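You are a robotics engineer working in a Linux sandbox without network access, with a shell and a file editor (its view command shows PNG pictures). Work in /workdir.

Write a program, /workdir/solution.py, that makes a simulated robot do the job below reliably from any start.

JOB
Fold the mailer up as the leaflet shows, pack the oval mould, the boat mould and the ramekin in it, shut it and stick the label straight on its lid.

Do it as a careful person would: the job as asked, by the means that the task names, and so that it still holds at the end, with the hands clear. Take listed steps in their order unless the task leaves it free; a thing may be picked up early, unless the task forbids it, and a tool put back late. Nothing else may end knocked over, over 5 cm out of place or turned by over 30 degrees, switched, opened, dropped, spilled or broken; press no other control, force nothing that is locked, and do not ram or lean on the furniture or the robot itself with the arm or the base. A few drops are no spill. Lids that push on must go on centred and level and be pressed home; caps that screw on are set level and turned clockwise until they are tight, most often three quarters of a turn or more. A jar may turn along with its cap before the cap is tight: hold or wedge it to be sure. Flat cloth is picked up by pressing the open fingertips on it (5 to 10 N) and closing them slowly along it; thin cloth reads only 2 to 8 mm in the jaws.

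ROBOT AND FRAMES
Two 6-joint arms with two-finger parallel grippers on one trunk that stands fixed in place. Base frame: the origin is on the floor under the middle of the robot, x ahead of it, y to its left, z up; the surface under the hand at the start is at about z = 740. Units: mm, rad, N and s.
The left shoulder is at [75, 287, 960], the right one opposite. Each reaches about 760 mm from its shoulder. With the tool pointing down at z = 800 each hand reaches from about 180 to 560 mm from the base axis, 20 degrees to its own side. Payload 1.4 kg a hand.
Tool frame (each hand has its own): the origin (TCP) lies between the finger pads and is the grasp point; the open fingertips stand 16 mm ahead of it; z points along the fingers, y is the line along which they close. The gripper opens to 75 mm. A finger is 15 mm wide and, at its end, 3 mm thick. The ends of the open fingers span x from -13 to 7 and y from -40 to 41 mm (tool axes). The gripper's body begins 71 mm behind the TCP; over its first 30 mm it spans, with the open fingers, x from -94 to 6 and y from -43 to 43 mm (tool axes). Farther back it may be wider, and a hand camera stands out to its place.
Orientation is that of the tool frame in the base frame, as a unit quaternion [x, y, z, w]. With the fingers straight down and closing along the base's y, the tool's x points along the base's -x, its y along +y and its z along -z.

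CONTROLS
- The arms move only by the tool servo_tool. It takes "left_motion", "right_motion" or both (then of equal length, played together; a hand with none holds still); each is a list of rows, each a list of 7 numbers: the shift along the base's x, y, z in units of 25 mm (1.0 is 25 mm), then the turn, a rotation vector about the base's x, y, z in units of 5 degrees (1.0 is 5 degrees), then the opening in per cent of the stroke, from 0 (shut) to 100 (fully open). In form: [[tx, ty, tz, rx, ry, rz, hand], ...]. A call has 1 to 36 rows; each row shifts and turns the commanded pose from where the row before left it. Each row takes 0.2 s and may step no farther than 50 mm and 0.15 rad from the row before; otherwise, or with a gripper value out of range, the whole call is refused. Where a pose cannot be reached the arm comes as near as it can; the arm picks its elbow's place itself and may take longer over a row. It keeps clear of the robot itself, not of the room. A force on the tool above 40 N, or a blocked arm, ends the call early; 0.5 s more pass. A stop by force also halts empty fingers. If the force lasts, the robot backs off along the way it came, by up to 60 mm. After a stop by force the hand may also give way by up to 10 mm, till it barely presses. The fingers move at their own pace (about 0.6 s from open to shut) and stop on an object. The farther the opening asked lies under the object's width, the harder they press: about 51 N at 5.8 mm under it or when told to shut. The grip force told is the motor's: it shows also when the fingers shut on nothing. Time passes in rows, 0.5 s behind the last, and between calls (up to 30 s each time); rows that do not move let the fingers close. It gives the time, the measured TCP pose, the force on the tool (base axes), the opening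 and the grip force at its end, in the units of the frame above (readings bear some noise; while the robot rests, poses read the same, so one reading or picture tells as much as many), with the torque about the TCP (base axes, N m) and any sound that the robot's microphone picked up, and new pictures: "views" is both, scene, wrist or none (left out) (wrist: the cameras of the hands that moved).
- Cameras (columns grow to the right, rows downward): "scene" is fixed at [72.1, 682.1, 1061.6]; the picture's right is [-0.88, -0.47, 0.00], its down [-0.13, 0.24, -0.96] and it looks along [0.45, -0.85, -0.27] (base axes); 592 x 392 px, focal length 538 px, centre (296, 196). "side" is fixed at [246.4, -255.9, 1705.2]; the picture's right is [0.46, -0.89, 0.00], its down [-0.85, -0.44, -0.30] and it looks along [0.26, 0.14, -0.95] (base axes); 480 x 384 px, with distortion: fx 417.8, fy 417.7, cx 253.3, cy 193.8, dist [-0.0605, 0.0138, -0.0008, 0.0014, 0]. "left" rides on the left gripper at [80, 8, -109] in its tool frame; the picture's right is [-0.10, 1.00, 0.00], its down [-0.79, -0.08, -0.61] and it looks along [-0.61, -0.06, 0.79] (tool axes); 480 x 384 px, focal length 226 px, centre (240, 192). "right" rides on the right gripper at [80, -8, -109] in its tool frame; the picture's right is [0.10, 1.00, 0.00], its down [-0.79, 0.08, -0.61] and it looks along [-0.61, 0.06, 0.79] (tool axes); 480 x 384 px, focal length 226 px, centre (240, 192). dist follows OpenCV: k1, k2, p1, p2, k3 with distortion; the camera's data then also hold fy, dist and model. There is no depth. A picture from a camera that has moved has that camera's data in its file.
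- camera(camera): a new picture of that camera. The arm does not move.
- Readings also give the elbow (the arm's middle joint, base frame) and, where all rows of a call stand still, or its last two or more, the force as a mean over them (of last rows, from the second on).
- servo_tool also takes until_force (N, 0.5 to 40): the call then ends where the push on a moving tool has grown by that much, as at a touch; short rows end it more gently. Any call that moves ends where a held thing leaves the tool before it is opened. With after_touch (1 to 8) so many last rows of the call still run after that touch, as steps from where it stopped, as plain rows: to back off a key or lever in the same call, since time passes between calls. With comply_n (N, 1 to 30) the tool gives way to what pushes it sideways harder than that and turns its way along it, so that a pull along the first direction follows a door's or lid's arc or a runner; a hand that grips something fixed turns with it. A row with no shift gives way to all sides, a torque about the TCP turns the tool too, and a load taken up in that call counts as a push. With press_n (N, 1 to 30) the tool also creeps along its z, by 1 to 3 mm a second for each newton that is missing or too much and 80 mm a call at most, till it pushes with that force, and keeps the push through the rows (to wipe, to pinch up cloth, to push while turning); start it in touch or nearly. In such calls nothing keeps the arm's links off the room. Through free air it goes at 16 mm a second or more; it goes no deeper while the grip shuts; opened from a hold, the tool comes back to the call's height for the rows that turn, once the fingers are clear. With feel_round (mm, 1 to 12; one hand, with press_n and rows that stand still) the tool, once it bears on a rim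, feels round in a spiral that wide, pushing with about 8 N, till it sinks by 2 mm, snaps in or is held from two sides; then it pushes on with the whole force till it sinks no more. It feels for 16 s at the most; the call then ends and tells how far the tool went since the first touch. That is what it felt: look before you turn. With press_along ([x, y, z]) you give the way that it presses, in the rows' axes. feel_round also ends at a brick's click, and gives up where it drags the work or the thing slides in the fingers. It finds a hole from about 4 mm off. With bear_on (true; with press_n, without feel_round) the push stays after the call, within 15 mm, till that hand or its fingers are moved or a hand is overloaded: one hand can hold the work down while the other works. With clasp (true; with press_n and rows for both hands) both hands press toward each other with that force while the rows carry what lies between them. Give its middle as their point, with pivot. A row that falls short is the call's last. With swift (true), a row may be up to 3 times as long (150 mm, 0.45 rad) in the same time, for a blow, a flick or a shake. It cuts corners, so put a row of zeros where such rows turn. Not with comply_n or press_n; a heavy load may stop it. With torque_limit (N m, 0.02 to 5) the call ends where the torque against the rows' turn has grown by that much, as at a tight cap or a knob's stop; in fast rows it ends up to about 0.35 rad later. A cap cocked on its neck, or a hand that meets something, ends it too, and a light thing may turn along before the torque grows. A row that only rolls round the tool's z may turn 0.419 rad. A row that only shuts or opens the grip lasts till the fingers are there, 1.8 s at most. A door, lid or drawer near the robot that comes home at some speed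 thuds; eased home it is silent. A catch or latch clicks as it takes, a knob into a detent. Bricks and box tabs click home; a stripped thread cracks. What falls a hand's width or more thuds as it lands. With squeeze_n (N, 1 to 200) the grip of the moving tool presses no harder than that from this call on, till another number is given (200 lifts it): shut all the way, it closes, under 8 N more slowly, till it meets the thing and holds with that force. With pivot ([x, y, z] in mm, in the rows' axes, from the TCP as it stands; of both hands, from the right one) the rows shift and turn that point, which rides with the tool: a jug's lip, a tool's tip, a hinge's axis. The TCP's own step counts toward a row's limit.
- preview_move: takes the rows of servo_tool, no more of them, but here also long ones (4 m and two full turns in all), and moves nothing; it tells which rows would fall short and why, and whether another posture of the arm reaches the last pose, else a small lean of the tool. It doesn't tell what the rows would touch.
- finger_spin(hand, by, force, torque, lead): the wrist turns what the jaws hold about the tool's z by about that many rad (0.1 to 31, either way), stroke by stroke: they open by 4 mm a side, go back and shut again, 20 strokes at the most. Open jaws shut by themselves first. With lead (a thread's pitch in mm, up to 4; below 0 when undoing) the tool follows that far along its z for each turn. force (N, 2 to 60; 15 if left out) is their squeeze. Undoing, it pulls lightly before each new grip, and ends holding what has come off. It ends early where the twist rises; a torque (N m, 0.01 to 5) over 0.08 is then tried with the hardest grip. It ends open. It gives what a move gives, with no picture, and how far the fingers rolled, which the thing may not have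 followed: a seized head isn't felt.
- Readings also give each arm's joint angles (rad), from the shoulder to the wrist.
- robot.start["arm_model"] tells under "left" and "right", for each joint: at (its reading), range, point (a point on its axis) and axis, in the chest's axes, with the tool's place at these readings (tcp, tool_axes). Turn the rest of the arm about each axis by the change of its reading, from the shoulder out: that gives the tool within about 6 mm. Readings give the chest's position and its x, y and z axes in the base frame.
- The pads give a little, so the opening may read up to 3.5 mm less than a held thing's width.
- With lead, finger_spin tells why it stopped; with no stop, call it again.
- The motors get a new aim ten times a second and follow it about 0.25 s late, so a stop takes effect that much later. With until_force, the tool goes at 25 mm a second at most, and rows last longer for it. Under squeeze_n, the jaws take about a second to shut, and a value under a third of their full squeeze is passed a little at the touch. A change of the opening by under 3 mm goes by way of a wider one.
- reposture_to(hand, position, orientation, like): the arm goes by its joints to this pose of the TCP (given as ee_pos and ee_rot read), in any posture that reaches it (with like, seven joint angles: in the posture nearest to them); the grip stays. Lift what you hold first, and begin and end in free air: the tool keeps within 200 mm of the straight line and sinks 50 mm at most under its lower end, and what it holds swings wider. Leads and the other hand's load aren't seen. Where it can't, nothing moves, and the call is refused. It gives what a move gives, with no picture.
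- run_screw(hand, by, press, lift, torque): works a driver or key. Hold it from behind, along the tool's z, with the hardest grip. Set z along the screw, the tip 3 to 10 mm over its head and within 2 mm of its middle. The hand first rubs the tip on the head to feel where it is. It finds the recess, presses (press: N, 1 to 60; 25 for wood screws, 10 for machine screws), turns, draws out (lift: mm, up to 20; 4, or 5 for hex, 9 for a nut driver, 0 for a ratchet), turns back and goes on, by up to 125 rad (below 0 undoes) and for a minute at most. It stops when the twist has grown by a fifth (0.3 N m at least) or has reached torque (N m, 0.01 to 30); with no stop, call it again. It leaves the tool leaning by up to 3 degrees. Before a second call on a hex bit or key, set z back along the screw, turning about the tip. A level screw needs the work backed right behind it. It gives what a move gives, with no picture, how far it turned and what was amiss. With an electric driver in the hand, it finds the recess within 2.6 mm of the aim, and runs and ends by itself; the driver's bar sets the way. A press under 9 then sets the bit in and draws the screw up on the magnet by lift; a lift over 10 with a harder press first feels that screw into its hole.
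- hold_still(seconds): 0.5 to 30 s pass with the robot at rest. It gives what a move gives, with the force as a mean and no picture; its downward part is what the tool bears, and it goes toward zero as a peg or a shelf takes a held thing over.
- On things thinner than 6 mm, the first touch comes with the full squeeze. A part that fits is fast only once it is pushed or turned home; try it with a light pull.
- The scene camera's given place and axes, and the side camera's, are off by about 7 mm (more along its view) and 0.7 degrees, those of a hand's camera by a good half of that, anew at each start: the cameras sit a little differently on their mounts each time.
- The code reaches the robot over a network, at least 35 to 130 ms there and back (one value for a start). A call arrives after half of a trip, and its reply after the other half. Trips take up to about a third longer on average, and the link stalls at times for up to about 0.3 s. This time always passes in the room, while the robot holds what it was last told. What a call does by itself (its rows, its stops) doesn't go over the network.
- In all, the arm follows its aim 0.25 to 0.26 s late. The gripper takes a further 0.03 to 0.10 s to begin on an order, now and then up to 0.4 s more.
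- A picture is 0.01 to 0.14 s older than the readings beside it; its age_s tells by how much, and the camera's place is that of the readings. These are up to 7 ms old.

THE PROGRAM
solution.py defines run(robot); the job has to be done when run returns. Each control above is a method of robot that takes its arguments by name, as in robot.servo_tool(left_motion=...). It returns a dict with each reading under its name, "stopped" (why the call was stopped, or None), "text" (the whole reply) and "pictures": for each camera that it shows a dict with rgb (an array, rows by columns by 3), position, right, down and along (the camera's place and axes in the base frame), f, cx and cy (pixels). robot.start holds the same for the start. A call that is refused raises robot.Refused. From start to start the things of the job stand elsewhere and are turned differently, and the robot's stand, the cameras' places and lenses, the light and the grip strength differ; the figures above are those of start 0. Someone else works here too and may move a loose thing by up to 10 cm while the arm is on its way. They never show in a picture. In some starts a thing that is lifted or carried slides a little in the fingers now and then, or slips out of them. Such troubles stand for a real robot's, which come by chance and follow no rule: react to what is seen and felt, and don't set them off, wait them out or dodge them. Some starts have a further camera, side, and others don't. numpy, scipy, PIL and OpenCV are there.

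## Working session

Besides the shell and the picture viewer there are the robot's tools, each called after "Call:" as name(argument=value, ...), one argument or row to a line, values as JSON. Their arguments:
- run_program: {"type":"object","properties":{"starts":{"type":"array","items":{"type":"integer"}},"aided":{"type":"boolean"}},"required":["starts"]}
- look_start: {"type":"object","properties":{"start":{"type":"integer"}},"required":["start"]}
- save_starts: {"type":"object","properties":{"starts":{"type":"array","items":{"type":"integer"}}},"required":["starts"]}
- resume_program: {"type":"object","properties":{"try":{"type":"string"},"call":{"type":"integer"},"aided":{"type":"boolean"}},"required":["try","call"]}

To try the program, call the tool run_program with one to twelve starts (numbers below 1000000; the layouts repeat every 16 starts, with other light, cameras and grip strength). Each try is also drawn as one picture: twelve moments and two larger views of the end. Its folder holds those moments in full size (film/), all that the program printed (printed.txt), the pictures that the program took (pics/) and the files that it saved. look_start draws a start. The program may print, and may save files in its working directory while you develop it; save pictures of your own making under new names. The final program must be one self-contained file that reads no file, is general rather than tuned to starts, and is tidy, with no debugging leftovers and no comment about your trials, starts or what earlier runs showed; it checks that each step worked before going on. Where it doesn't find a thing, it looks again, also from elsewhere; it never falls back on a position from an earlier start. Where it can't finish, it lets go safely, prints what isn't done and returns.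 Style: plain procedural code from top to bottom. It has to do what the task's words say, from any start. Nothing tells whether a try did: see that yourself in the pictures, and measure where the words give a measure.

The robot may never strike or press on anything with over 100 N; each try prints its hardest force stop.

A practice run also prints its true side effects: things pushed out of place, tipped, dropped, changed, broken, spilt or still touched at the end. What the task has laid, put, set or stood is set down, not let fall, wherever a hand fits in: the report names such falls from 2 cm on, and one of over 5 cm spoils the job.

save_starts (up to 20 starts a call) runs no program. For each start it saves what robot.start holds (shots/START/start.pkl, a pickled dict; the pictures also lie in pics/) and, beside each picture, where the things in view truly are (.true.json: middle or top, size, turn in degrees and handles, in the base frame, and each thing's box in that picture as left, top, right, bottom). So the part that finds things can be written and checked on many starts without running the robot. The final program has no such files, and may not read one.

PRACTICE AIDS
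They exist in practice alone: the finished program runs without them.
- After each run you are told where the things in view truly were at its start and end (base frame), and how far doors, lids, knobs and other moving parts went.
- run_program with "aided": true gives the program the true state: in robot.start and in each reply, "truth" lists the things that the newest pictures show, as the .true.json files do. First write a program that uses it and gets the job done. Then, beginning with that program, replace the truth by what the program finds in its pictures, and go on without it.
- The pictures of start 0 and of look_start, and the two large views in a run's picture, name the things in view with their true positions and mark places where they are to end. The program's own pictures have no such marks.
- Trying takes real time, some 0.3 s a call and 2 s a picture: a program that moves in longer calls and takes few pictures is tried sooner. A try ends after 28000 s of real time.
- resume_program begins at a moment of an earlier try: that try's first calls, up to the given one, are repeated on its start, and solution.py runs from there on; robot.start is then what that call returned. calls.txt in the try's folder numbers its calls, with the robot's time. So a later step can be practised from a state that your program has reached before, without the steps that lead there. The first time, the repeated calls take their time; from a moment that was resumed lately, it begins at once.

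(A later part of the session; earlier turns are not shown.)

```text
truly, at the start (base frame, mm): mailer middle [325.0, -41.0, 741.0], turned -57.0 degrees; oval mould middle [366.0, -331.0, 749.0], turned 49.0 degrees; mailer inside top [329.0, -39.0, 743.0], turned -57.0 degrees; boat mould middle [436.0, 140.0, 751.0], turned -15.0 degrees; ramekin middle [321.0, 251.0, 751.0], turned 89.0 degrees; label middle [450.0, -294.0, 815.0], turned -83.0 degrees; mailer left back ear middle [333.0, 92.0, 741.0], turned to 0.0 degrees (shut 90.0, open 0.0); mailer left outer wall middle [261.0, 57.0, 741.0], turned to 0.0 degrees (shut 90.0, open 0.0); mailer left wall top middle [243.0, 84.0, 741.0], turned to 0.0 degrees (shut 90.0, open 0.0); mailer left lid wing middle [405.0, 129.0, 741.0], turned to -0.0 degrees (shut 90.0, open 0.0); mailer left inner wall middle [226.0, 111.0, 741.0], turned to 0.0 degrees (shut 90.0, open 0.0); mailer back wall middle [393.0, 4.0, 741.0], turned to -0.0 degrees (shut 90.0, open 0.0); mailer lid middle [459.0, 47.0, 741.0], turned to -0.0 degrees (shut 90.0, open 0.0); mailer left front ear middle [200.0, 6.0, 741.0], turned to -0.0 degrees (shut 90.0, open 0.0); mailer right front ear middle [318.0, -174.0, 742.0], turned to -0.0 degrees (shut 90.0, open 0.0); mailer front wall middle [258.0, -85.0, 741.0], turned to -0.0 degrees (shut 90.0, open 0.0)
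truly, at the end (base frame, mm): mailer middle [394.0, 30.0, 741.0], turned -92.0 degrees; oval mould middle [389.0, 75.0, 752.0], turned 101.0 degrees; mailer inside top [398.0, 30.0, 743.0], turned -92.0 degrees; boat mould middle [387.0, -17.0, 751.0], turned 78.0 degrees; ramekin middle [404.0, 22.0, 754.0], turned -8.0 degrees; label middle [393.0, 15.0, 799.0], turned -92.0 degrees; mailer left wall top middle [397.0, 115.0, 799.0], turned to 94.1 degrees (shut 90.0, open 0.0); mailer left front ear middle [366.0, 116.0, 771.0], turned to 89.4 degrees (shut 90.0, open 0.0); mailer left outer wall middle [397.0, 118.0, 771.0], turned to 89.5 degrees (shut 90.0, open 0.0); mailer left lid wing middle [398.0, 106.0, 776.0], turned to 92.7 degrees (shut 90.0, open 0.0); mailer left inner wall middle [397.0, 111.0, 771.0], turned to 85.1 degrees (shut 90.0, open 0.0); mailer left back ear middle [426.0, 114.0, 769.0], turned to 89.5 degrees (shut 90.0, open 0.0); fluted gold cup middle [344.0, 350.0, 753.0], turned -128.0 degrees; mailer right wall top middle [391.0, -55.0, 799.0], turned to 92.1 degrees (shut 90.0, open 0.0); label feeder middle [495.0, -289.0, 777.0], turned -83.0 degrees; plain silver cup middle [268.0, 350.0, 753.0], turned -128.0 degrees
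truly, parts that move: mailer left back ear turns from 90 (shut) to 0 (open) degrees: 0 at the start, -55.8 to 172 on the way, 89.5 at the end; mailer left outer wall turns from 90 (shut) to 0 (open) degrees: 0 at the start, -0.2 to 90.4 on the way, 89.5 at the end; mailer left wall top turns from 90 (shut) to 0 (open) degrees: 0 at the start, 0 to 98.1 on the way, 94.1 at the end; mailer left lid wing turns from 90 (shut) to 0 (open) degrees: -0 at the start, -0 to 172 on the way, 92.7 at the end; mailer left inner wall turns from 90 (shut) to 0 (open) degrees: 0 at the start, -0.1 to 106.5 on the way, 85.1 at the end; mailer back wall turns from 90 (shut) to 0 (open) degrees: -0 at the start, -0 to 161.6 on the way, 91.3 at the end; mailer lid turns from 90 (shut) to 0 (open) degrees: -0 at the start, -28.9 to 91.5 on the way, 91.4 at the end; mailer left front ear turns from 90 (shut) to 0 (open) degrees: -0 at the start, -78.9 to 164.6 on the way, 89.4 at the end
The mailer is folded, packed, shut and labelled.

start 96: the program ran to its end; ended at 1104 s after 660 calls; force stops 0; side effects: sb box left side is still touched; sb box left inner is still touched; picture: runs/111_start96/film.png
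truly, at the start (base frame, mm): mailer middle [385.0, -49.0, 741.0], turned -116.0 degrees; oval mould middle [408.0, -349.0, 749.0], turned 83.0 degrees; mailer inside top [389.0, -50.0, 743.0], turned -116.0 degrees; boat mould middle [366.0, 231.0, 748.0], turned 139.0 degrees; ramekin middle [589.0, 131.0, 751.0], turned 111.0 degrees; label middle [522.0, -366.0, 815.0], turned -82.0 degrees; mailer right inner wall middle [305.0, -211.0, 741.0], turned to -0.0 degrees (shut 90.0, open 0.0); mailer right wall top middle [319.0, -183.0, 741.0], turned to -0.0 degrees (shut 90.0, open 0.0); mailer right outer wall middle [333.0, -154.0, 741.0], turned to -0.0 degrees (shut 90.0, open 0.0); mailer right back ear middle [408.0, -180.0, 741.0], turned to 0.0 degrees (shut 90.0, open 0.0); mailer right front ear middle [267.0, -110.0, 741.0], turned to -0.0 degrees (shut 90.0, open 0.0); mailer right lid wing middle [485.0, -208.0, 741.0], turned to 0.0 degrees (shut 90.0, open 0.0); mailer back wall middle [457.0, -85.0, 741.0], turned to -0.0 degrees (shut 90.0, open 0.0); mailer front wall middle [313.0, -13.0, 741.0], turned to 0.0 degrees (shut 90.0, open 0.0); mailer left front ear middle [362.0, 83.0, 741.0], turned to -0.0 degrees (shut 90.0, open 0.0); mailer lid middle [528.0, -120.0, 741.0], turned to -0.0 degrees (shut 90.0, open 0.0)
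truly, at the end (base frame, mm): mailer middle [321.0, 140.0, 876.0], turned -110.0 degrees; oval mould middle [335.0, 192.0, 889.0], turned 62.0 degrees; mailer inside top [325.0, 138.0, 876.0], turned -110.0 degrees; ramekin middle [348.0, 138.0, 883.0], turned 97.0 degrees; label middle [522.0, -366.0, 815.0], turned -82.0 degrees; mailer left front ear middle [326.0, 228.0, 914.0], turned to 89.4 degrees (shut 90.0, open 0.0); mailer left wall top middle [361.0, 214.0, 934.0], turned to 88.9 degrees (shut 90.0, open 0.0); mailer left inner wall middle [354.0, 214.0, 907.0], turned to 91.5 degrees (shut 90.0, open 0.0); mailer left outer wall middle [356.0, 220.0, 906.0], turned to 89.6 degrees (shut 90.0, open 0.0); mailer left back ear middle [382.0, 208.0, 899.0], turned to 89.4 degrees (shut 90.0, open 0.0); mailer left lid wing middle [395.0, 196.0, 976.0], turned to 81.6 degrees (shut 90.0, open 0.0); mailer front wall middle [276.0, 155.0, 916.0], turned to 84.1 degrees (shut 90.0, open 0.0); mailer back wall middle [374.0, 120.0, 893.0], turned to 89.2 degrees (shut 90.0, open 0.0); mailer lid middle [388.0, 113.0, 970.0], turned to 3.9 degrees (shut 90.0, open 0.0); mailer right front ear middle [268.0, 67.0, 910.0], turned to 89.4 degrees (shut 90.0, open 0.0); mailer right inner wall middle [299.0, 60.0, 903.0], turned to 87.6 degrees (shut 90.0, open 0.0)
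truly, parts that move: mailer right inner wall turns from 90 (shut) to 0 (open) degrees: -0 at the start, -0 to 108.7 on the way, 87.6 at the end; mailer right wall top turns from 90 (shut) to 0 (open) degrees: -0 at the start, -0 to 99.2 on the way, 91.7 at the end; mailer right outer wall turns from 90 (shut) to 0 (open) degrees: -0 at the start, -0 to 90.4 on the way, 89.5 at the end; mailer right back ear turns from 90 (shut) to 0 (open) degrees: 0 at the start, -73.3 to 172 on the way, 89.4 at the end; mailer right front ear turns from 90 (shut) to 0 (open) degrees: -0 at the start, -78.9 to 164.6 on the way, 89.4 at the end; mailer right lid wing turns from 90 (shut) to 0 (open) degrees: 0 at the start, -1.3 to 172 on the way, 89.5 at the end; mailer back wall turns from 90 (shut) to 0 (open) degrees: -0 at the start, -0 to 162 on the way, 89.2 at the end; mailer front wall turns from 90 (shut) to 0 (open) degrees: 0 at the start, 0 to 161.3 on the way, 84.1 at the end
Stopped: the mailer is not to be seen. Not done: shutting the lid, the label.

start 97: the program ran to its end; ended at 1268 s after 706 calls; force stops 0; side effects: none; picture: runs/111_start97/film.png
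truly, at the start (base frame, mm): mailer middle [446.0, -3.0, 741.0], turned -92.0 degrees; oval mould middle [504.0, -376.0, 749.0], turned -16.0 degrees; mailer inside top [450.0, -3.0, 743.0], turned -92.0 degrees; boat mould middle [445.0, 265.0, 748.0], turned 95.0 degrees; ramekin middle [641.0, 185.0, 751.0], turned 122.0 degrees; label middle [591.0, -348.0, 815.0], turned -102.0 degrees; mailer left front ear middle [371.0, 107.0, 741.0], turned to -0.0 degrees (shut 90.0, open 0.0); mailer front wall middle [366.0, 0.0, 741.0], turned to 0.0 degrees (shut 90.0, open 0.0); mailer left outer wall middle [450.0, 115.0, 741.0], turned to -0.0 degrees (shut 90.0, open 0.0); mailer left wall top middle [451.0, 147.0, 741.0], turned to -0.0 degrees (shut 90.0, open 0.0); mailer left inner wall middle [452.0, 178.0, 741.0], turned to -0.0 degrees (shut 90.0, open 0.0); mailer right front ear middle [364.0, -108.0, 741.0], turned to -0.0 degrees (shut 90.0, open 0.0); mailer right inner wall middle [441.0, -184.0, 741.0], turned to -0.0 degrees (shut 90.0, open 0.0); mailer right wall top middle [442.0, -153.0, 741.0], turned to -0.0 degrees (shut 90.0, open 0.0); mailer right outer wall middle [443.0, -120.0, 741.0], turned to -0.0 degrees (shut 90.0, open 0.0); mailer left back ear middle [529.0, 102.0, 741.0], turned to 0.0 degrees (shut 90.0, open 0.0)
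truly, at the end (base frame, mm): mailer middle [393.0, 5.0, 741.0], turned -88.0 degrees; oval mould middle [384.0, 51.0, 752.0], turned 99.0 degrees; mailer inside top [397.0, 6.0, 743.0], turned -88.0 degrees; boat mould middle [387.0, -42.0, 751.0], turned 76.0 degrees; ramekin middle [403.0, 2.0, 754.0], turned 30.0 degrees; label middle [392.0, -11.0, 800.0], turned -88.0 degrees; mailer right wall top middle [396.0, -80.0, 799.0], turned to 93.6 degrees (shut 90.0, open 0.0); mailer right front ear middle [365.0, -81.0, 771.0], turned to 89.4 degrees (shut 90.0, open 0.0); mailer right outer wall middle [396.0, -83.0, 771.0], turned to 89.5 degrees (shut 90.0, open 0.0); mailer right lid wing middle [397.0, -70.0, 776.0], turned to 93.6 degrees (shut 90.0, open 0.0); mailer right inner wall middle [396.0, -76.0, 771.0], turned to 85.6 degrees (shut 90.0, open 0.0); mailer left wall top middle [390.0, 91.0, 799.0], turned to 93.8 degrees (shut 90.0, open 0.0); mailer right back ear middle [424.0, -79.0, 769.0], turned to 89.5 degrees (shut 90.0, open 0.0); mailer left front ear middle [358.0, 89.0, 771.0], turned to 89.4 degrees (shut 90.0, open 0.0); mailer left outer wall middle [389.0, 94.0, 771.0], turned to 89.5 degrees (shut 90.0, open 0.0); plain silver cup middle [418.0, 350.0, 753.0], turned -128.0 degrees
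truly, parts that move: mailer left front ear turns from 90 (shut) to 0 (open) degrees: -0 at the start, -78.9 to 164.5 on the way, 89.4 at the end; mailer front wall turns from 90 (shut) to 0 (open) degrees: 0 at the start, 0 to 161.7 on the way, 84.9 at the end; mailer left outer wall turns from 90 (shut) to 0 (open) degrees: -0 at the start, -0.2 to 90.5 on the way, 89.5 at the end; mailer left wall top turns from 90 (shut) to 0 (open) degrees: -0 at the start, -0 to 99.4 on the way, 93.8 at the end; mailer left inner wall turns from 90 (shut) to 0 (open) degrees: -0 at the start, -0.1 to 109.1 on the way, 85.5 at the end; mailer right front ear turns from 90 (shut) to 0 (open) degrees: -0 at the start, -78.9 to 164.6 on the way, 89.4 at the end; mailer right inner wall turns from 90 (shut) to 0 (open) degrees: -0 at the start, -0 to 110.3 on the way, 85.6 at the end; mailer right wall top turns from 90 (shut) to 0 (open) degrees: -0 at the start, -0 to 98.8 on the way, 93.6 at the end
The mailer is folded, packed, shut and labelled.

start 98: the program ran to its end; ended at 1204 s after 679 calls; force stops 0; side effects: none; picture: runs/111_start98/film.png
truly, at the start (base frame, mm): mailer middle [351.0, 76.0, 741.0], turned -111.0 degrees; oval mould middle [383.0, -329.0, 749.0], turned -145.0 degrees; mailer inside top [355.0, 75.0, 743.0], turned -111.0 degrees; boat mould middle [555.0, 209.0, 748.0], turned -34.0 degrees; ramekin middle [365.0, 321.0, 751.0], turned 77.0 degrees; label middle [483.0, -357.0, 815.0], turned -72.0 degrees; mailer right inner wall middle [287.0, -93.0, 741.0], turned to -0.0 degrees (shut 90.0, open 0.0); mailer right wall top middle [298.0, -64.0, 741.0], turned to -0.0 degrees (shut 90.0, open 0.0); mailer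 right outer wall middle [309.0, -34.0, 741.0], turned to -0.0 degrees (shut 90.0, open 0.0); plain silver cup middle [318.0, 475.0, 753.0], turned -141.0 degrees; mailer right back ear middle [387.0, -52.0, 741.0], turned to 0.0 degrees (shut 90.0, open 0.0); plain silver cup middle [318.0, 400.0, 753.0], turned -128.0 degrees; plain silver cup middle [318.0, 550.0, 753.0], turned -154.0 degrees; mailer right front ear middle [239.0, 4.0, 741.0], turned to -0.0 degrees (shut 90.0, open 0.0); fluted gold cup middle [394.0, 475.0, 753.0], turned -141.0 degrees; fluted gold cup middle [394.0, 400.0, 753.0], turned -128.0 degrees
truly, at the end (base frame, mm): mailer middle [392.0, -9.0, 741.0], turned -89.0 degrees; oval mould middle [388.0, 37.0, 752.0], turned -81.0 degrees; mailer inside top [396.0, -9.0, 743.0], turned -89.0 degrees; boat mould middle [391.0, -54.0, 751.0], turned -99.0 degrees; ramekin middle [406.0, -14.0, 754.0], turned -12.0 degrees; label middle [389.0, -28.0, 799.0], turned -90.0 degrees; mailer left wall top middle [391.0, 76.0, 799.0], turned to 94.2 degrees (shut 90.0, open 0.0); mailer right wall top middle [392.0, -94.0, 799.0], turned to 93.2 degrees (shut 90.0, open 0.0); mailer left front ear middle [359.0, 76.0, 771.0], turned to 89.4 degrees (shut 90.0, open 0.0); mailer left outer wall middle [391.0, 80.0, 771.0], turned to 89.5 degrees (shut 90.0, open 0.0); mailer right front ear middle [361.0, -94.0, 771.0], turned to 89.4 degrees (shut 90.0, open 0.0); mailer left lid wing middle [392.0, 67.0, 776.0], turned to 92.0 degrees (shut 90.0, open 0.0); mailer left inner wall middle [391.0, 73.0, 771.0], turned to 85.1 degrees (shut 90.0, open 0.0); mailer right outer wall middle [393.0, -97.0, 771.0], turned to 89.5 degrees (shut 90.0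, open 0.0); mailer right inner wall middle [392.0, -90.0, 771.0], turned to 86.1 degrees (shut 90.0, open 0.0); mailer right lid wing middle [393.0, -85.0, 776.0], turned to 92.4 degrees (shut 90.0, open 0.0)
truly, parts that move: mailer right inner wall turns from 90 (shut) to 0 (open) degrees: -0 at the start, -0.1 to 108.6 on the way, 86.1 at the end; mailer right wall top turns from 90 (shut) to 0 (open) degrees: -0 at the start, -0 to 99.1 on the way, 93.2 at the end; mailer right outer wall turns from 90 (shut) to 0 (open) degrees: -0 at the start, -0.1 to 90.4 on the way, 89.5 at the end; mailer right back ear turns from 90 (shut) to 0 (open) degrees: 0 at the start, -70.7 to 172 on the way, 89.5 at the end; mailer right front ear turns from 90 (shut) to 0 (open) degrees: -0 at the start, -78.9 to 165 on the way, 89.4 at the end; mailer left front ear turns from 90 (shut) to 0 (open) degrees: -0 at the start, -78.9 to 164.8 on the way, 89.4 at the end; mailer front wall turns from 90 (shut) to 0 (open) degrees: 0 at the start, 0 to 161.9 on the way, 84.9 at the end; mailer left outer wall turns from 90 (shut) to 0 (open) degrees: -0 at the start, -0.3 to 90.4 on the way, 89.5 at the end
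The mailer is folded, packed, shut and labelled.

start 99: the program ran to its end; ended at 1228 s after 712 calls; force stops 0; side effects: none; picture: runs/111_start99/film.png
truly, at the start (base frame, mm): mailer middle [403.0, -59.0, 741.0], turned -123.0 degrees; oval mould middle [344.0, -502.0, 749.0], turned 21.0 degrees; mailer inside top [406.0, -61.0, 743.0], turned -123.0 degrees; boat mould middle [375.0, 155.0, 748.0], turned -144.0 degrees; ramekin middle [597.0, 59.0, 751.0], turned 32.0 degrees; label middle [503.0, -471.0, 815.0], turned -82.0 degrees; mailer right inner wall middle [304.0, -210.0, 741.0], turned to -0.0 degrees (shut 90.0, open 0.0); mailer right wall top middle [321.0, -184.0, 741.0], turned to -0.0 degrees (shut 90.0, open 0.0); mailer front wall middle [336.0, -15.0, 741.0], turned to 0.0 degrees (shut 90.0, open 0.0); mailer right outer wall middle [339.0, -157.0, 741.0], turned to -0.0 degrees (shut 90.0, open 0.0); mailer right back ear middle [410.0, -192.0, 741.0], turned to 0.0 degrees (shut 90.0, open 0.0); mailer left front ear middle [396.0, 74.0, 741.0], turned to -0.0 degrees (shut 90.0, open 0.0); mailer right front ear middle [278.0, -105.0, 741.0], turned to -0.0 degrees (shut 90.0, open 0.0); mailer right lid wing middle [483.0, -228.0, 741.0], turned to 0.0 degrees (shut 90.0, open 0.0); mailer left outer wall middle [467.0, 40.0, 741.0], turned to -0.0 degrees (shut 90.0, open 0.0); mailer back wall middle [470.0, -103.0, 741.0], turned to -0.0 degrees (shut 90.0, open 0.0)
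truly, at the end (base frame, mm): mailer middle [403.0, -38.0, 741.0], turned -90.0 degrees; oval mould middle [402.0, 5.0, 752.0], turned 104.0 degrees; mailer inside top [407.0, -38.0, 743.0], turned -90.0 degrees; ramekin middle [417.0, -46.0, 754.0], turned -93.0 degrees; label middle [398.0, -59.0, 799.0], turned -91.0 degrees; mailer right wall top middle [403.0, -123.0, 799.0], turned to 93.4 degrees (shut 90.0, open 0.0); plain silver cup middle [318.0, 250.0, 753.0], turned -128.0 degrees; mailer right front ear middle [371.0, -122.0, 771.0], turned to 89.4 degrees (shut 90.0, open 0.0); fluted gold cup middle [394.0, 250.0, 753.0], turned -128.0 degrees; mailer right outer wall middle [403.0, -126.0, 771.0], turned to 89.5 degrees (shut 90.0, open 0.0); mailer right lid wing middle [404.0, -114.0, 776.0], turned to 91.2 degrees (shut 90.0, open 0.0); mailer right inner wall middle [403.0, -119.0, 771.0], turned to 85.9 degrees (shut 90.0, open 0.0); plain silver cup middle [318.0, 325.0, 753.0], turned -141.0 degrees; fluted gold cup middle [394.0, 325.0, 753.0], turned -141.0 degrees; mailer left wall top middle [404.0, 48.0, 799.0], turned to 93.7 degrees (shut 90.0, open 0.0); mailer lid middle [404.0, -38.0, 797.0], turned to 91.3 degrees (shut 90.0, open 0.0)
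truly, parts that move: mailer right inner wall turns from 90 (shut) to 0 (open) degrees: -0 at the start, -0 to 105 on the way, 85.9 at the end; mailer right wall top turns from 90 (shut) to 0 (open) degrees: -0 at the start, -0 to 98.4 on the way, 93.4 at the end; mailer front wall turns from 90 (shut) to 0 (open) degrees: 0 at the start, 0 to 160.7 on the way, 85.6 at the end; mailer right outer wall turns from 90 (shut) to 0 (open) degrees: -0 at the start, -0 to 89.8 on the way, 89.5 at the end; mailer right back ear turns from 90 (shut) to 0 (open) degrees: 0 at the start, -73.1 to 172 on the way, 89.5 at the end; mailer left front ear turns from 90 (shut) to 0 (open) degrees: -0 at the start, -76.6 to 165.3 on the way, 89.4 at the end; mailer right front ear turns from 90 (shut) to 0 (open) degrees: -0 at the start, -76.6 to 165 on the way, 89.4 at the end; mailer right lid wing turns from 90 (shut) to 0 (open) degrees: 0 at the start, 0 to 172 on the way, 91.2 at the end
The mailer is folded, packed, shut and labelled.

start 100: the program ran to its end; ended at 1259 s after 730 calls; force stops 0; side effects: none; picture: runs/111_start100/film.png
truly, at the start (base frame, mm): mailer middle [435.0, 0.0, 741.0], turned -70.0 degrees; oval mould middle [453.0, -289.0, 749.0], turned 83.0 degrees; mailer inside top [439.0, 2.0, 743.0], turned -70.0 degrees; boat mould middle [370.0, 246.0, 748.0], turned 138.0 degrees; ramekin middle [561.0, 153.0, 754.0], turned -17.0 degrees; label middle [568.0, -385.0, 815.0], turned -93.0 degrees; mailer left front ear middle [324.0, 74.0, 741.0], turned to -0.0 degrees (shut 90.0, open 0.0); mailer left wall top middle [383.0, 141.0, 741.0], turned to 0.0 degrees (shut 90.0, open 0.0); mailer left outer wall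 middle [394.0, 111.0, 741.0], turned to 0.0 degrees (shut 90.0, open 0.0); mailer left inner wall middle [372.0, 170.0, 741.0], turned to 0.0 degrees (shut 90.0, open 0.0); mailer right front ear middle [398.0, -128.0, 741.0], turned to -0.0 degrees (shut 90.0, open 0.0); mailer front wall middle [360.0, -27.0, 741.0], turned to -0.0 degrees (shut 90.0, open 0.0); mailer left back ear middle [472.0, 128.0, 741.0], turned to 0.0 degrees (shut 90.0, open 0.0); mailer right outer wall middle [476.0, -110.0, 741.0], turned to -0.0 degrees (shut 90.0, open 0.0); mailer right wall top middle [487.0, -140.0, 741.0], turned to -0.0 degrees (shut 90.0, open 0.0); mailer right inner wall middle [498.0, -170.0, 741.0], turned to -0.0 degrees (shut 90.0, open 0.0)
truly, at the end (base frame, mm): mailer middle [378.0, 14.0, 741.0], turned -88.0 degrees; oval mould middle [372.0, 60.0, 752.0], turned 98.0 degrees; mailer inside top [382.0, 14.0, 743.0], turned -88.0 degrees; ramekin middle [392.0, 8.0, 754.0], turned -163.0 degrees; label middle [376.0, -7.0, 799.0], turned -87.0 degrees; mailer left wall top middle [375.0, 99.0, 799.0], turned to 94.3 degrees (shut 90.0, open 0.0); mailer right wall top middle [381.0, -71.0, 799.0], turned to 93.2 degrees (shut 90.0, open 0.0); mailer right front ear middle [349.0, -72.0, 771.0], turned to 89.4 degrees (shut 90.0, open 0.0); mailer left front ear middle [343.0, 98.0, 771.0], turned to 89.4 degrees (shut 90.0, open 0.0); mailer right outer wall middle [381.0, -74.0, 771.0], turned to 89.5 degrees (shut 90.0, open 0.0); mailer left outer wall middle [374.0, 103.0, 771.0], turned to 89.5 degrees (shut 90.0, open 0.0); plain silver cup middle [368.0, 350.0, 753.0], turned -128.0 degrees; mailer left lid wing middle [376.0, 90.0, 776.0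], turned to 91.9 degrees (shut 90.0, open 0.0); mailer left inner wall middle [375.0, 95.0, 771.0], turned to 85.0 degrees (shut 90.0, open 0.0); mailer right inner wall middle [380.0, -67.0, 771.0], turned to 86.1 degrees (shut 90.0, open 0.0); mailer right lid wing middle [381.0, -62.0, 776.0], turned to 92.9 degrees (shut 90.0, open 0.0)
truly, parts that move: mailer left front ear turns from 90 (shut) to 0 (open) degrees: -0 at the start, -78.7 to 164.2 on the way, 89.4 at the end; mailer left wall top turns from 90 (shut) to 0 (open) degrees: 0 at the start, 0 to 98.5 on the way, 94.3 at the end; mailer left outer wall turns from 90 (shut) to 0 (open) degrees: 0 at the start, -0.2 to 90.4 on the way, 89.5 at the end; mailer left inner wall turns from 90 (shut) to 0 (open) degrees: 0 at the start, -0.1 to 109.5 on the way, 85 at the end; mailer right front ear turns from 90 (shut) to 0 (open) degrees: -0 at the start, -78.7 to 165.1 on the way, 89.4 at the end; mailer front wall turns from 90 (shut) to 0 (open) degrees: -0 at the start, -0 to 161.3 on the way, 85.4 at the end; mailer left back ear turns from 90 (shut) to 0 (open) degrees: 0 at the start, -49.2 to 172 on the way, 89.5 at the end; mailer right outer wall turns from 90 (shut) to 0 (open) degrees: -0 at the start, -0 to 90.4 on the way, 89.5 at the end
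The mailer is folded, packed, shut and labelled.

start 101: the program ran to its end; ended at 657 s after 396 calls; force stops 1, the hardest at 40 N; side effects: none; picture: runs/111_start101/film.png
truly, at the start (base frame, mm): mailer middle [389.0, -88.0, 741.0], turned -85.0 degrees; oval mould middle [327.0, -413.0, 749.0], turned -169.0 degrees; mailer inside top [393.0, -88.0, 743.0], turned -85.0 degrees; boat mould middle [542.0, 178.0, 748.0], turned 101.0 degrees; ramekin middle [571.0, 95.0, 751.0], turned 87.0 degrees; label middle [509.0, -400.0, 815.0], turned -118.0 degrees; plain silver cup middle [318.0, 375.0, 753.0], turned -141.0 degrees; plain silver cup middle [318.0, 450.0, 753.0], turned -154.0 degrees; fluted gold cup middle [394.0, 375.0, 753.0], turned -141.0 degrees; fluted gold cup middle [394.0, 450.0, 753.0], turned -154.0 degrees; plain silver cup middle [318.0, 300.0, 753.0], turned -128.0 degrees; plain silver cup middle [318.0, 525.0, 753.0], turned -167.0 degrees; fluted gold cup middle [394.0, 300.0, 753.0], turned -128.0 degrees; fluted gold cup middle [394.0, 525.0, 753.0], turned -167.0 degrees; mailer right front ear middle [319.0, -202.0, 741.0], turned to -0.0 degrees (shut 90.0, open 0.0); mailer front wall middle [309.0, -95.0, 741.0], turned to 0.0 degrees (shut 90.0, open 0.0)
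truly, at the end (base frame, mm): mailer middle [390.0, -34.0, 741.0], turned -91.0 degrees; oval mould middle [327.0, -413.0, 749.0], turned -169.0 degrees; mailer inside top [394.0, -35.0, 743.0], turned -91.0 degrees; boat mould middle [542.0, 178.0, 748.0], turned 101.0 degrees; ramekin middle [453.0, 225.0, 751.0], turned 1.0 degrees; label middle [509.0, -400.0, 815.0], turned -118.0 degrees; mailer right lid wing middle [461.0, -134.0, 847.0], turned to 0.1 degrees (shut 90.0, open 0.0); plain silver cup middle [318.0, 300.0, 753.0], turned -128.0 degrees; mailer right inner wall middle [387.0, -215.0, 752.0], turned to 0.4 degrees (shut 90.0, open 0.0); fluted gold cup middle [394.0, 300.0, 753.0], turned -128.0 degrees; mailer right front ear middle [357.0, -120.0, 771.0], turned to 86.8 degrees (shut 90.0, open 0.0); mailer right wall top middle [387.0, -184.0, 748.0], turned to 1.0 degrees (shut 90.0, open 0.0); mailer left wall top middle [392.0, 94.0, 787.0], turned to 33.5 degrees (shut 90.0, open 0.0); mailer left inner wall middle [391.0, 70.0, 804.0], turned to 71.7 degrees (shut 90.0, open 0.0); mailer right back ear middle [423.0, -120.0, 773.0], turned to 89.8 degrees (shut 90.0, open 0.0); mailer right outer wall middle [388.0, -152.0, 745.0], turned to 5.9 degrees (shut 90.0, open 0.0)
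truly, parts that move: mailer right front ear turns from 90 (shut) to 0 (open) degrees: -0 at the start, -75.6 to 164.5 on the way, 86.8 at the end; mailer front wall turns from 90 (shut) to 0 (open) degrees: 0 at the start, 0 to 160.5 on the way, 85.5 at the end; mailer left inner wall turns from 90 (shut) to 0 (open) degrees: -0 at the start, -0.1 to 121.4 on the way, 71.7 at the end; mailer right wall top turns from 90 (shut) to 0 (open) degrees: -0 at the start, -0 to 1.2 on the way, 1 at the end; mailer right outer wall turns from 90 (shut) to 0 (open) degrees: -0 at the start, -0 to 18.5 on the way, 5.9 at the end; mailer left wall top turns from 90 (shut) to 0 (open) degrees: -0 at the start, -0 to 67.1 on the way, 33.5 at the end; mailer right inner wall turns from 90 (shut) to 0 (open) degrees: -0 at the start, -0.1 to 0.5 on the way, 0.4 at the end; mailer left front ear turns from 90 (shut) to 0 (open) degrees: -0 at the start, -75.6 to 164.6 on the way, 86.5 at the end
Stopped: the left side wall does not latch. Not done: the side walls, packing, the lid's wings, shutting the lid, the label.

start 102: the program ran to its end; ended at 1231 s after 721 calls; force stops 0; side effects: none; picture: runs/111_start102/film.png
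truly, at the start (base frame, mm): mailer middle [393.0, -22.0, 741.0], turned -92.0 degrees; oval mould middle [298.0, -469.0, 749.0], turned -139.0 degrees; mailer inside top [397.0, -22.0, 743.0], turned -92.0 degrees; boat mould middle [447.0, 225.0, 748.0], turned 81.0 degrees; ramekin middle [594.0, 95.0, 753.0], turned -46.0 degrees; label middle [503.0, -381.0, 815.0], turned -74.0 degrees; mailer right inner wall middle [386.0, -203.0, 741.0], turned to 0.0 degrees (shut 90.0, open 0.0); mailer right wall top middle [387.0, -171.0, 741.0], turned to 0.0 degrees (shut 90.0, open 0.0); mailer right outer wall middle [388.0, -139.0, 741.0], turned to -0.0 degrees (shut 90.0, open 0.0); mailer right front ear middle [310.0, -126.0, 741.0], turned to -0.0 degrees (shut 90.0, open 0.0); mailer left front ear middle [319.0, 89.0, 741.0], turned to -0.0 degrees (shut 90.0, open 0.0); mailer right back ear middle [468.0, -132.0, 741.0], turned to 0.0 degrees (shut 90.0, open 0.0); mailer front wall middle [313.0, -18.0, 741.0], turned to 0.0 degrees (shut 90.0, open 0.0); mailer left outer wall middle [398.0, 96.0, 741.0], turned to -0.0 degrees (shut 90.0, open 0.0); mailer left wall top middle [399.0, 128.0, 741.0], turned to -0.0 degrees (shut 90.0, open 0.0); mailer left inner wall middle [401.0, 159.0, 741.0], turned to -0.0 degrees (shut 90.0, open 0.0)
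truly, at the end (base frame, mm): mailer middle [388.0, -30.0, 741.0], turned -90.0 degrees; oval mould middle [382.0, 16.0, 752.0], turned -77.0 degrees; mailer inside top [392.0, -30.0, 743.0], turned -90.0 degrees; boat mould middle [381.0, -75.0, 751.0], turned 79.0 degrees; ramekin middle [402.0, -37.0, 754.0], turned 125.0 degrees; label middle [388.0, -49.0, 799.0], turned -91.0 degrees; mailer right wall top middle [388.0, -115.0, 799.0], turned to 92.9 degrees (shut 90.0, open 0.0); mailer right front ear middle [356.0, -115.0, 771.0], turned to 89.4 degrees (shut 90.0, open 0.0); mailer right outer wall middle [388.0, -118.0, 771.0], turned to 89.5 degrees (shut 90.0, open 0.0); plain silver cup middle [318.0, 300.0, 753.0], turned -128.0 degrees; mailer right lid wing middle [389.0, -106.0, 776.0], turned to 92.0 degrees (shut 90.0, open 0.0); mailer right inner wall middle [388.0, -111.0, 771.0], turned to 86.4 degrees (shut 90.0, open 0.0); mailer right back ear middle [416.0, -115.0, 769.0], turned to 89.5 degrees (shut 90.0, open 0.0); fluted gold cup middle [394.0, 300.0, 753.0], turned -128.0 degrees; mailer left wall top middle [388.0, 55.0, 799.0], turned to 94.3 degrees (shut 90.0, open 0.0); plain silver cup middle [318.0, 375.0, 753.0], turned -141.0 degrees
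truly, parts that move: mailer right inner wall turns from 90 (shut) to 0 (open) degrees: 0 at the start, 0 to 109.6 on the way, 86.4 at the end; mailer right wall top turns from 90 (shut) to 0 (open) degrees: 0 at the start, 0 to 96.6 on the way, 92.9 at the end; mailer right outer wall turns from 90 (shut) to 0 (open) degrees: -0 at the start, -0 to 90 on the way, 89.5 at the end; mailer right front ear turns from 90 (shut) to 0 (open) degrees: -0 at the start, -71.4 to 164.5 on the way, 89.4 at the end; mailer left front ear turns from 90 (shut) to 0 (open) degrees: -0 at the start, -71.4 to 165 on the way, 89.4 at the end; mailer right back ear turns from 90 (shut) to 0 (open) degrees: 0 at the start, -75.9 to 172 on the way, 89.5 at the end; mailer front wall turns from 90 (shut) to 0 (open) degrees: 0 at the start, 0 to 159.4 on the way, 84.8 at the end; mailer left outer wall turns from 90 (shut) to 0 (open) degrees: -0 at the start, -0.2 to 90.4 on the way, 89.5 at the end
The mailer is folded, packed, shut and labelled.

start 103: the program ran to its end; ended at 1227 s after 714 calls; force stops 0; side effects: none; picture: runs/111_start103/film.png
truly, at the start (base frame, mm): mailer middle [430.0, -10.0, 741.0], turned -94.0 degrees; oval mould middle [424.0, -350.0, 749.0], turned 65.0 degrees; mailer inside top [434.0, -10.0, 743.0], turned -94.0 degrees; boat mould middle [415.0, 253.0, 748.0], turned -109.0 degrees; ramekin middle [595.0, 158.0, 751.0], turned -118.0 degrees; label middle [545.0, -293.0, 815.0], turned -79.0 degrees; mailer left front ear middle [359.0, 103.0, 741.0], turned to -0.0 degrees (shut 90.0, open 0.0); mailer front wall middle [350.0, -4.0, 741.0], turned to 0.0 degrees (shut 90.0, open 0.0); mailer left outer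 wall middle [438.0, 107.0, 741.0], turned to -0.0 degrees (shut 90.0, open 0.0); mailer right front ear middle [342.0, -111.0, 741.0], turned to -0.0 degrees (shut 90.0, open 0.0); mailer left wall top middle [441.0, 140.0, 741.0], turned to -0.0 degrees (shut 90.0, open 0.0); mailer left inner wall middle [443.0, 171.0, 741.0], turned to -0.0 degrees (shut 90.0, open 0.0); mailer right wall top middle [418.0, -159.0, 741.0], turned to -0.0 degrees (shut 90.0, open 0.0); mailer right inner wall middle [416.0, -191.0, 741.0], turned to -0.0 degrees (shut 90.0, open 0.0); mailer right outer wall middle [421.0, -127.0, 741.0], turned to -0.0 degrees (shut 90.0, open 0.0); mailer left back ear middle [517.0, 91.0, 741.0], turned to 0.0 degrees (shut 90.0, open 0.0)
truly, at the end (base frame, mm): mailer middle [378.0, 35.0, 741.0], turned -90.0 degrees; oval mould middle [372.0, 82.0, 752.0], turned 102.0 degrees; mailer inside top [382.0, 35.0, 743.0], turned -90.0 degrees; boat mould middle [372.0, -12.0, 751.0], turned -103.0 degrees; ramekin middle [390.0, 27.0, 754.0], turned 106.0 degrees; label middle [377.0, 14.0, 799.0], turned -89.0 degrees; mailer left wall top middle [377.0, 120.0, 799.0], turned to 94.3 degrees (shut 90.0, open 0.0); mailer left front ear middle [346.0, 120.0, 771.0], turned to 89.4 degrees (shut 90.0, open 0.0); mailer left outer wall middle [377.0, 124.0, 771.0], turned to 89.5 degrees (shut 90.0, open 0.0); mailer left lid wing middle [378.0, 111.0, 776.0], turned to 91.9 degrees (shut 90.0, open 0.0); mailer left inner wall middle [377.0, 117.0, 771.0], turned to 85.0 degrees (shut 90.0, open 0.0); mailer left back ear middle [406.0, 120.0, 769.0], turned to 89.5 degrees (shut 90.0, open 0.0); plain silver cup middle [368.0, 350.0, 753.0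], turned -128.0 degrees; mailer right wall top middle [378.0, -50.0, 800.0], turned to 88.8 degrees (shut 90.0, open 0.0); mailer lid middle [378.0, 35.0, 797.0], turned to 91.3 degrees (shut 90.0, open 0.0); mailer right front ear middle [347.0, -50.0, 771.0], turned to 89.4 degrees (shut 90.0, open 0.0)
truly, parts that move: mailer left front ear turns from 90 (shut) to 0 (open) degrees: -0 at the start, -78.9 to 165 on the way, 89.4 at the end; mailer front wall turns from 90 (shut) to 0 (open) degrees: 0 at the start, 0 to 161.7 on the way, 85 at the end; mailer left outer wall turns from 90 (shut) to 0 (open) degrees: -0 at the start, -0.2 to 90.4 on the way, 89.5 at the end; mailer right front ear turns from 90 (shut) to 0 (open) degrees: -0 at the start, -78.9 to 164.9 on the way, 89.4 at the end; mailer left wall top turns from 90 (shut) to 0 (open) degrees: -0 at the start, -0 to 99.2 on the way, 94.3 at the end; mailer left inner wall turns from 90 (shut) to 0 (open) degrees: -0 at the start, -0.1 to 107.2 on the way, 85 at the end; mailer right wall top turns from 90 (shut) to 0 (open) degrees: -0 at the start, -0 to 99.1 on the way, 88.8 at the end; mailer right inner wall turns from 90 (shut) to 0 (open) degrees: -0 at the start, -0.1 to 108.5 on the way, 90.5 at the end
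The mailer is folded, packed, shut and labelled.
```

View /workdir/runs/111_start92/film.png

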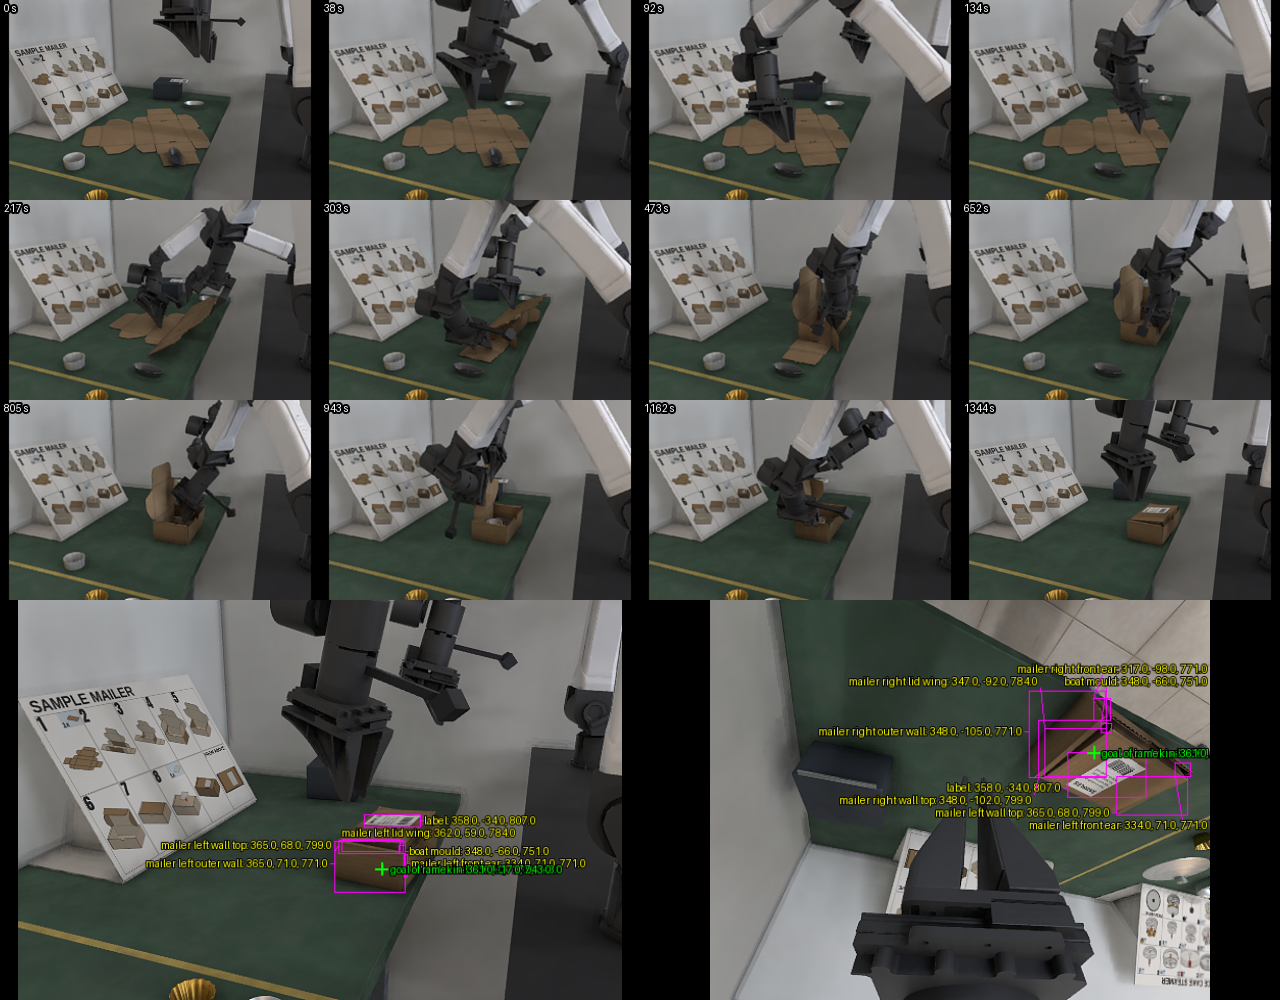

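View /workdir/runs/111_start101/film.png

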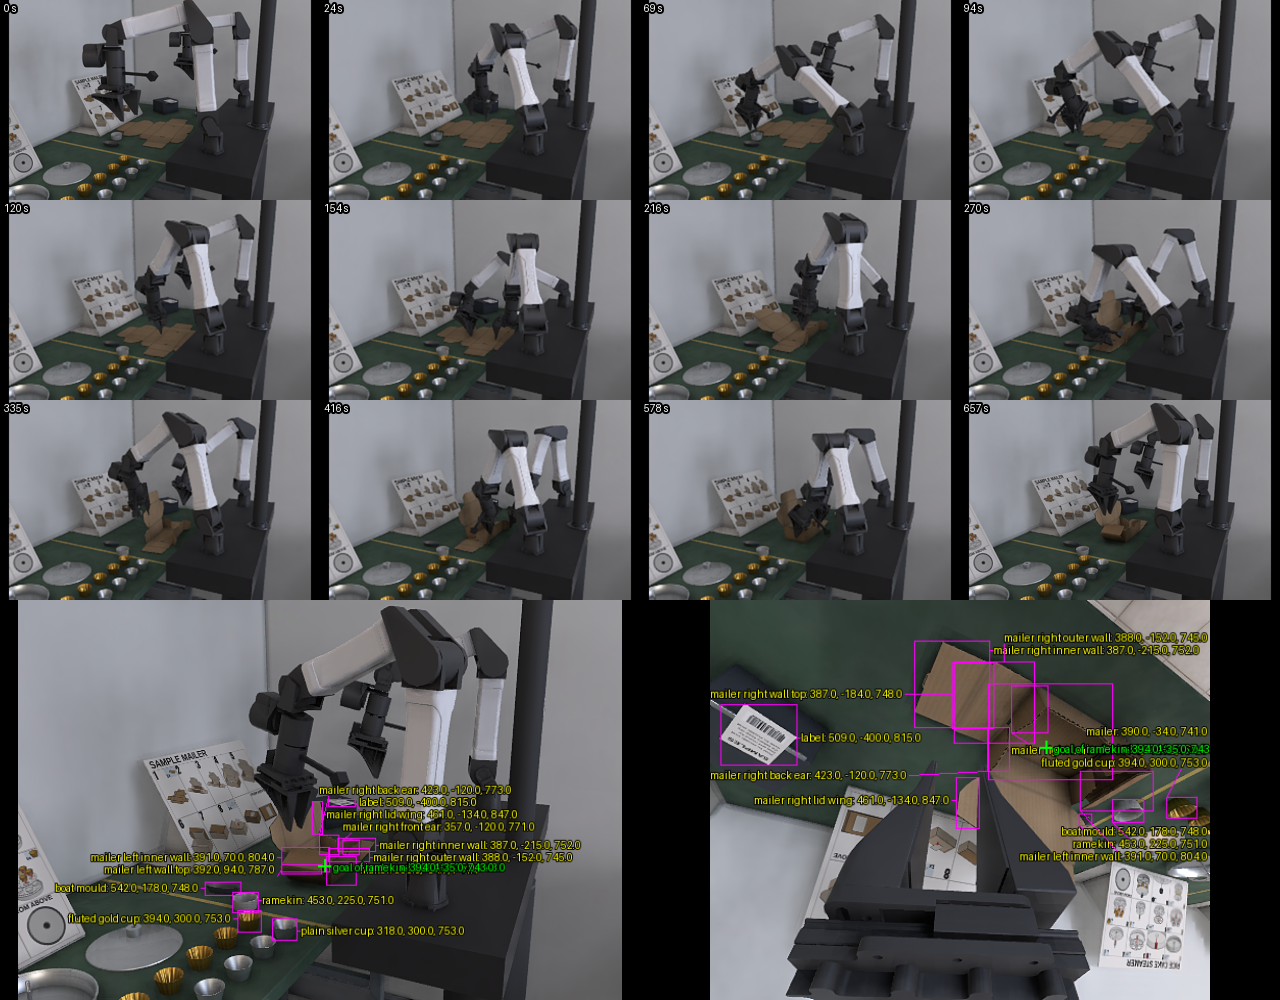

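```bash
cd /workdir && cp final.py fallback2.py; ls runs/111_start96; for s in 92 96 101; do ls runs/111_start$s/pics/*.png | sed 's/.*\///;s/.png//' | tail -22 | tr '\n' ' '; echo; done; tail -5 runs/111_start96/calls.txt; cat mont.py; cat devlog.py; cat t11.py
```

```text
calls.txt
film
film.png
pics
printed.txt
solution.py
524_left 533_right 552_left 573_right 581_left 600_left 607_left 615_right 635_right 641_left 658_right 671_right 689_left 701_right 718_right 755_right 759_right 763_right 775_right 779_left 791_left 812_left 
510_right 527_left 531_left 534_left 539_left 552_left 555_left 559_left 568_right 583_left 603_right 610_left 627_left 635_left 642_right 659_right 665_left 683_left 686_left 700_left 705_left 708_left 
054_left 057_left 063_left 083_left 102_left 132_right 139_right 167_left 186_right 200_left 212_right 224_right 231_right 243_right 250_left 262_left 273_right 287_right 295_right 305_left 315_left 326_left 
656 1098.7 s servo_tool
657 1101.1 s servo_tool
658 1102.1 s hold_still
659 1102.9 s reposture_to
660 1103.9 s servo_tool
import sys, cv2, numpy as np
def mont(files, out, cols=4, scale=1.0, labels=True):
    ims=[]
    for f in files:
        im=cv2.imread(f)
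        if im is None: im=np.zeros((384,480,3),np.uint8)
        im=cv2.resize(im,None,fx=scale,fy=scale,interpolation=cv2.INTER_CUBIC if scale>1 else cv2.INTER_AREA)
        if labels: cv2.putText(im,'/'.join(f.split('/')[-3:]).replace('pics/','').replace('.png',''),(3,14),0,0.45,(0,255,255),1)
        ims.append(im)
    h=max(i.shape[0] for i in ims); w=max(i.shape[1] for i in ims)
    rows=(len(ims)+cols-1)//cols
    M=np.zeros((rows*h,cols*w,3),np.uint8)
    for k,i in enumerate(ims):
        M[k//cols*h:k//cols*h+i.shape[0],k%cols*w:k%cols*w+i.shape[1]]=i
    cv2.imwrite(out,M)
if __name__=='__main__':
    mont(sys.argv[4:],sys.argv[1],int(sys.argv[2]),float(sys.argv[3]))
import pickle, copy
class Proxy:
    def __init__(s,robot,state=None):
        s._r=robot; s.start=robot.start; s.Refused=robot.Refused; s._f=open('log.pkl','wb'); s.n=0; s.known={}; s.tag=''; s.last=robot.start
        s._dump('start',{},robot.start)
    def _dump(s,name,kw,r):
        s.known.update({a['name']:a for a in r.get('truth') or []})
        pickle.dump(dict(n=s.n,name=name,kw=kw,r=r,tag=s.tag),s._f); s._f.flush()
    def __getattr__(s,name):
        f=getattr(s._r,name)
        def call(**kw):
            r=f(**kw); s.n+=1; s._dump(name,kw,r); s.last=r; return r
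        return call
def load(path):
    out=[]
    with open(path+'/log.pkl','rb') as f:
        while True:
            try: out.append(pickle.load(f))
            except EOFError: return out
import devlog,sys,numpy as np,dev
np.set_printoptions(precision=1,suppress=True,linewidth=200)
L=devlog.load('runs/'+sys.argv[1]); h=sys.argv[2]; names=sys.argv[5:]
for e in L[int(sys.argv[3]):int(sys.argv[4])+1]:
    r=e['r']; t={dev.short(a['name']):a.get('now',a.get('centre')) for a in r.get('truth') or []}
    print(e['n'],e['name'][:5],len(e['kw'].get(h+'_motion',[])),r.get(h+'_ee_pos'),r.get(h+'_ft_force'),r.get(h+'_width'),r.get(h+'_grip_force'),(r.get('stopped') or '')[:40],*[f'{n}={t[n]}' for n in names if n in t])
```

```bash
cd /workdir && a=runs/111_start92/pics; b=runs/111_start96/pics; c=runs/111_start101/pics; python3 mont.py /tmp/m.png 4 0.8 $a/671_right.png $a/701_right.png $a/718_right.png $a/755_right.png $a/779_left.png $b/659_right.png $b/665_left.png $b/683_left.png $b/686_left.png $b/700_left.png $c/315_left.png $c/326_left.png; awk 'NR>=615' runs/111_start96/calls.txt | tr '\n' ';' | sed 's/ s servo_tool//g'
```

```text
615 1037.7;616 1038.9;617 1040.0;618 1041.2;619 1042.3;620 1045.2;621 1047.6;622 1050.0;623 1050.7;624 1052.6;625 1053.6 s hold_still;626 1053.6 s camera;627 1055.7;628 1056.8 s hold_still;629 1056.8 s camera;630 1059.2;631 1062.2;632 1065.6;633 1066.8;634 1067.9;635 1069.3;636 1070.4;637 1071.6;638 1074.1;639 1076.5;640 1078.7;641 1080.6;642 1081.7 s hold_still;643 1081.7 s camera;644 1083.8;645 1085.1;646 1086.2 s hold_still;647 1086.2 s camera;648 1088.4;649 1089.4 s hold_still;650 1089.5 s camera;651 1091.8;652 1093.7;653 1095.9;654 1097.0 s hold_still;655 1097.8 s reposture_to;656 1098.7;657 1101.1;658 1102.1 s hold_still;659 1102.9 s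 reposture_to;660 1103.9;
```

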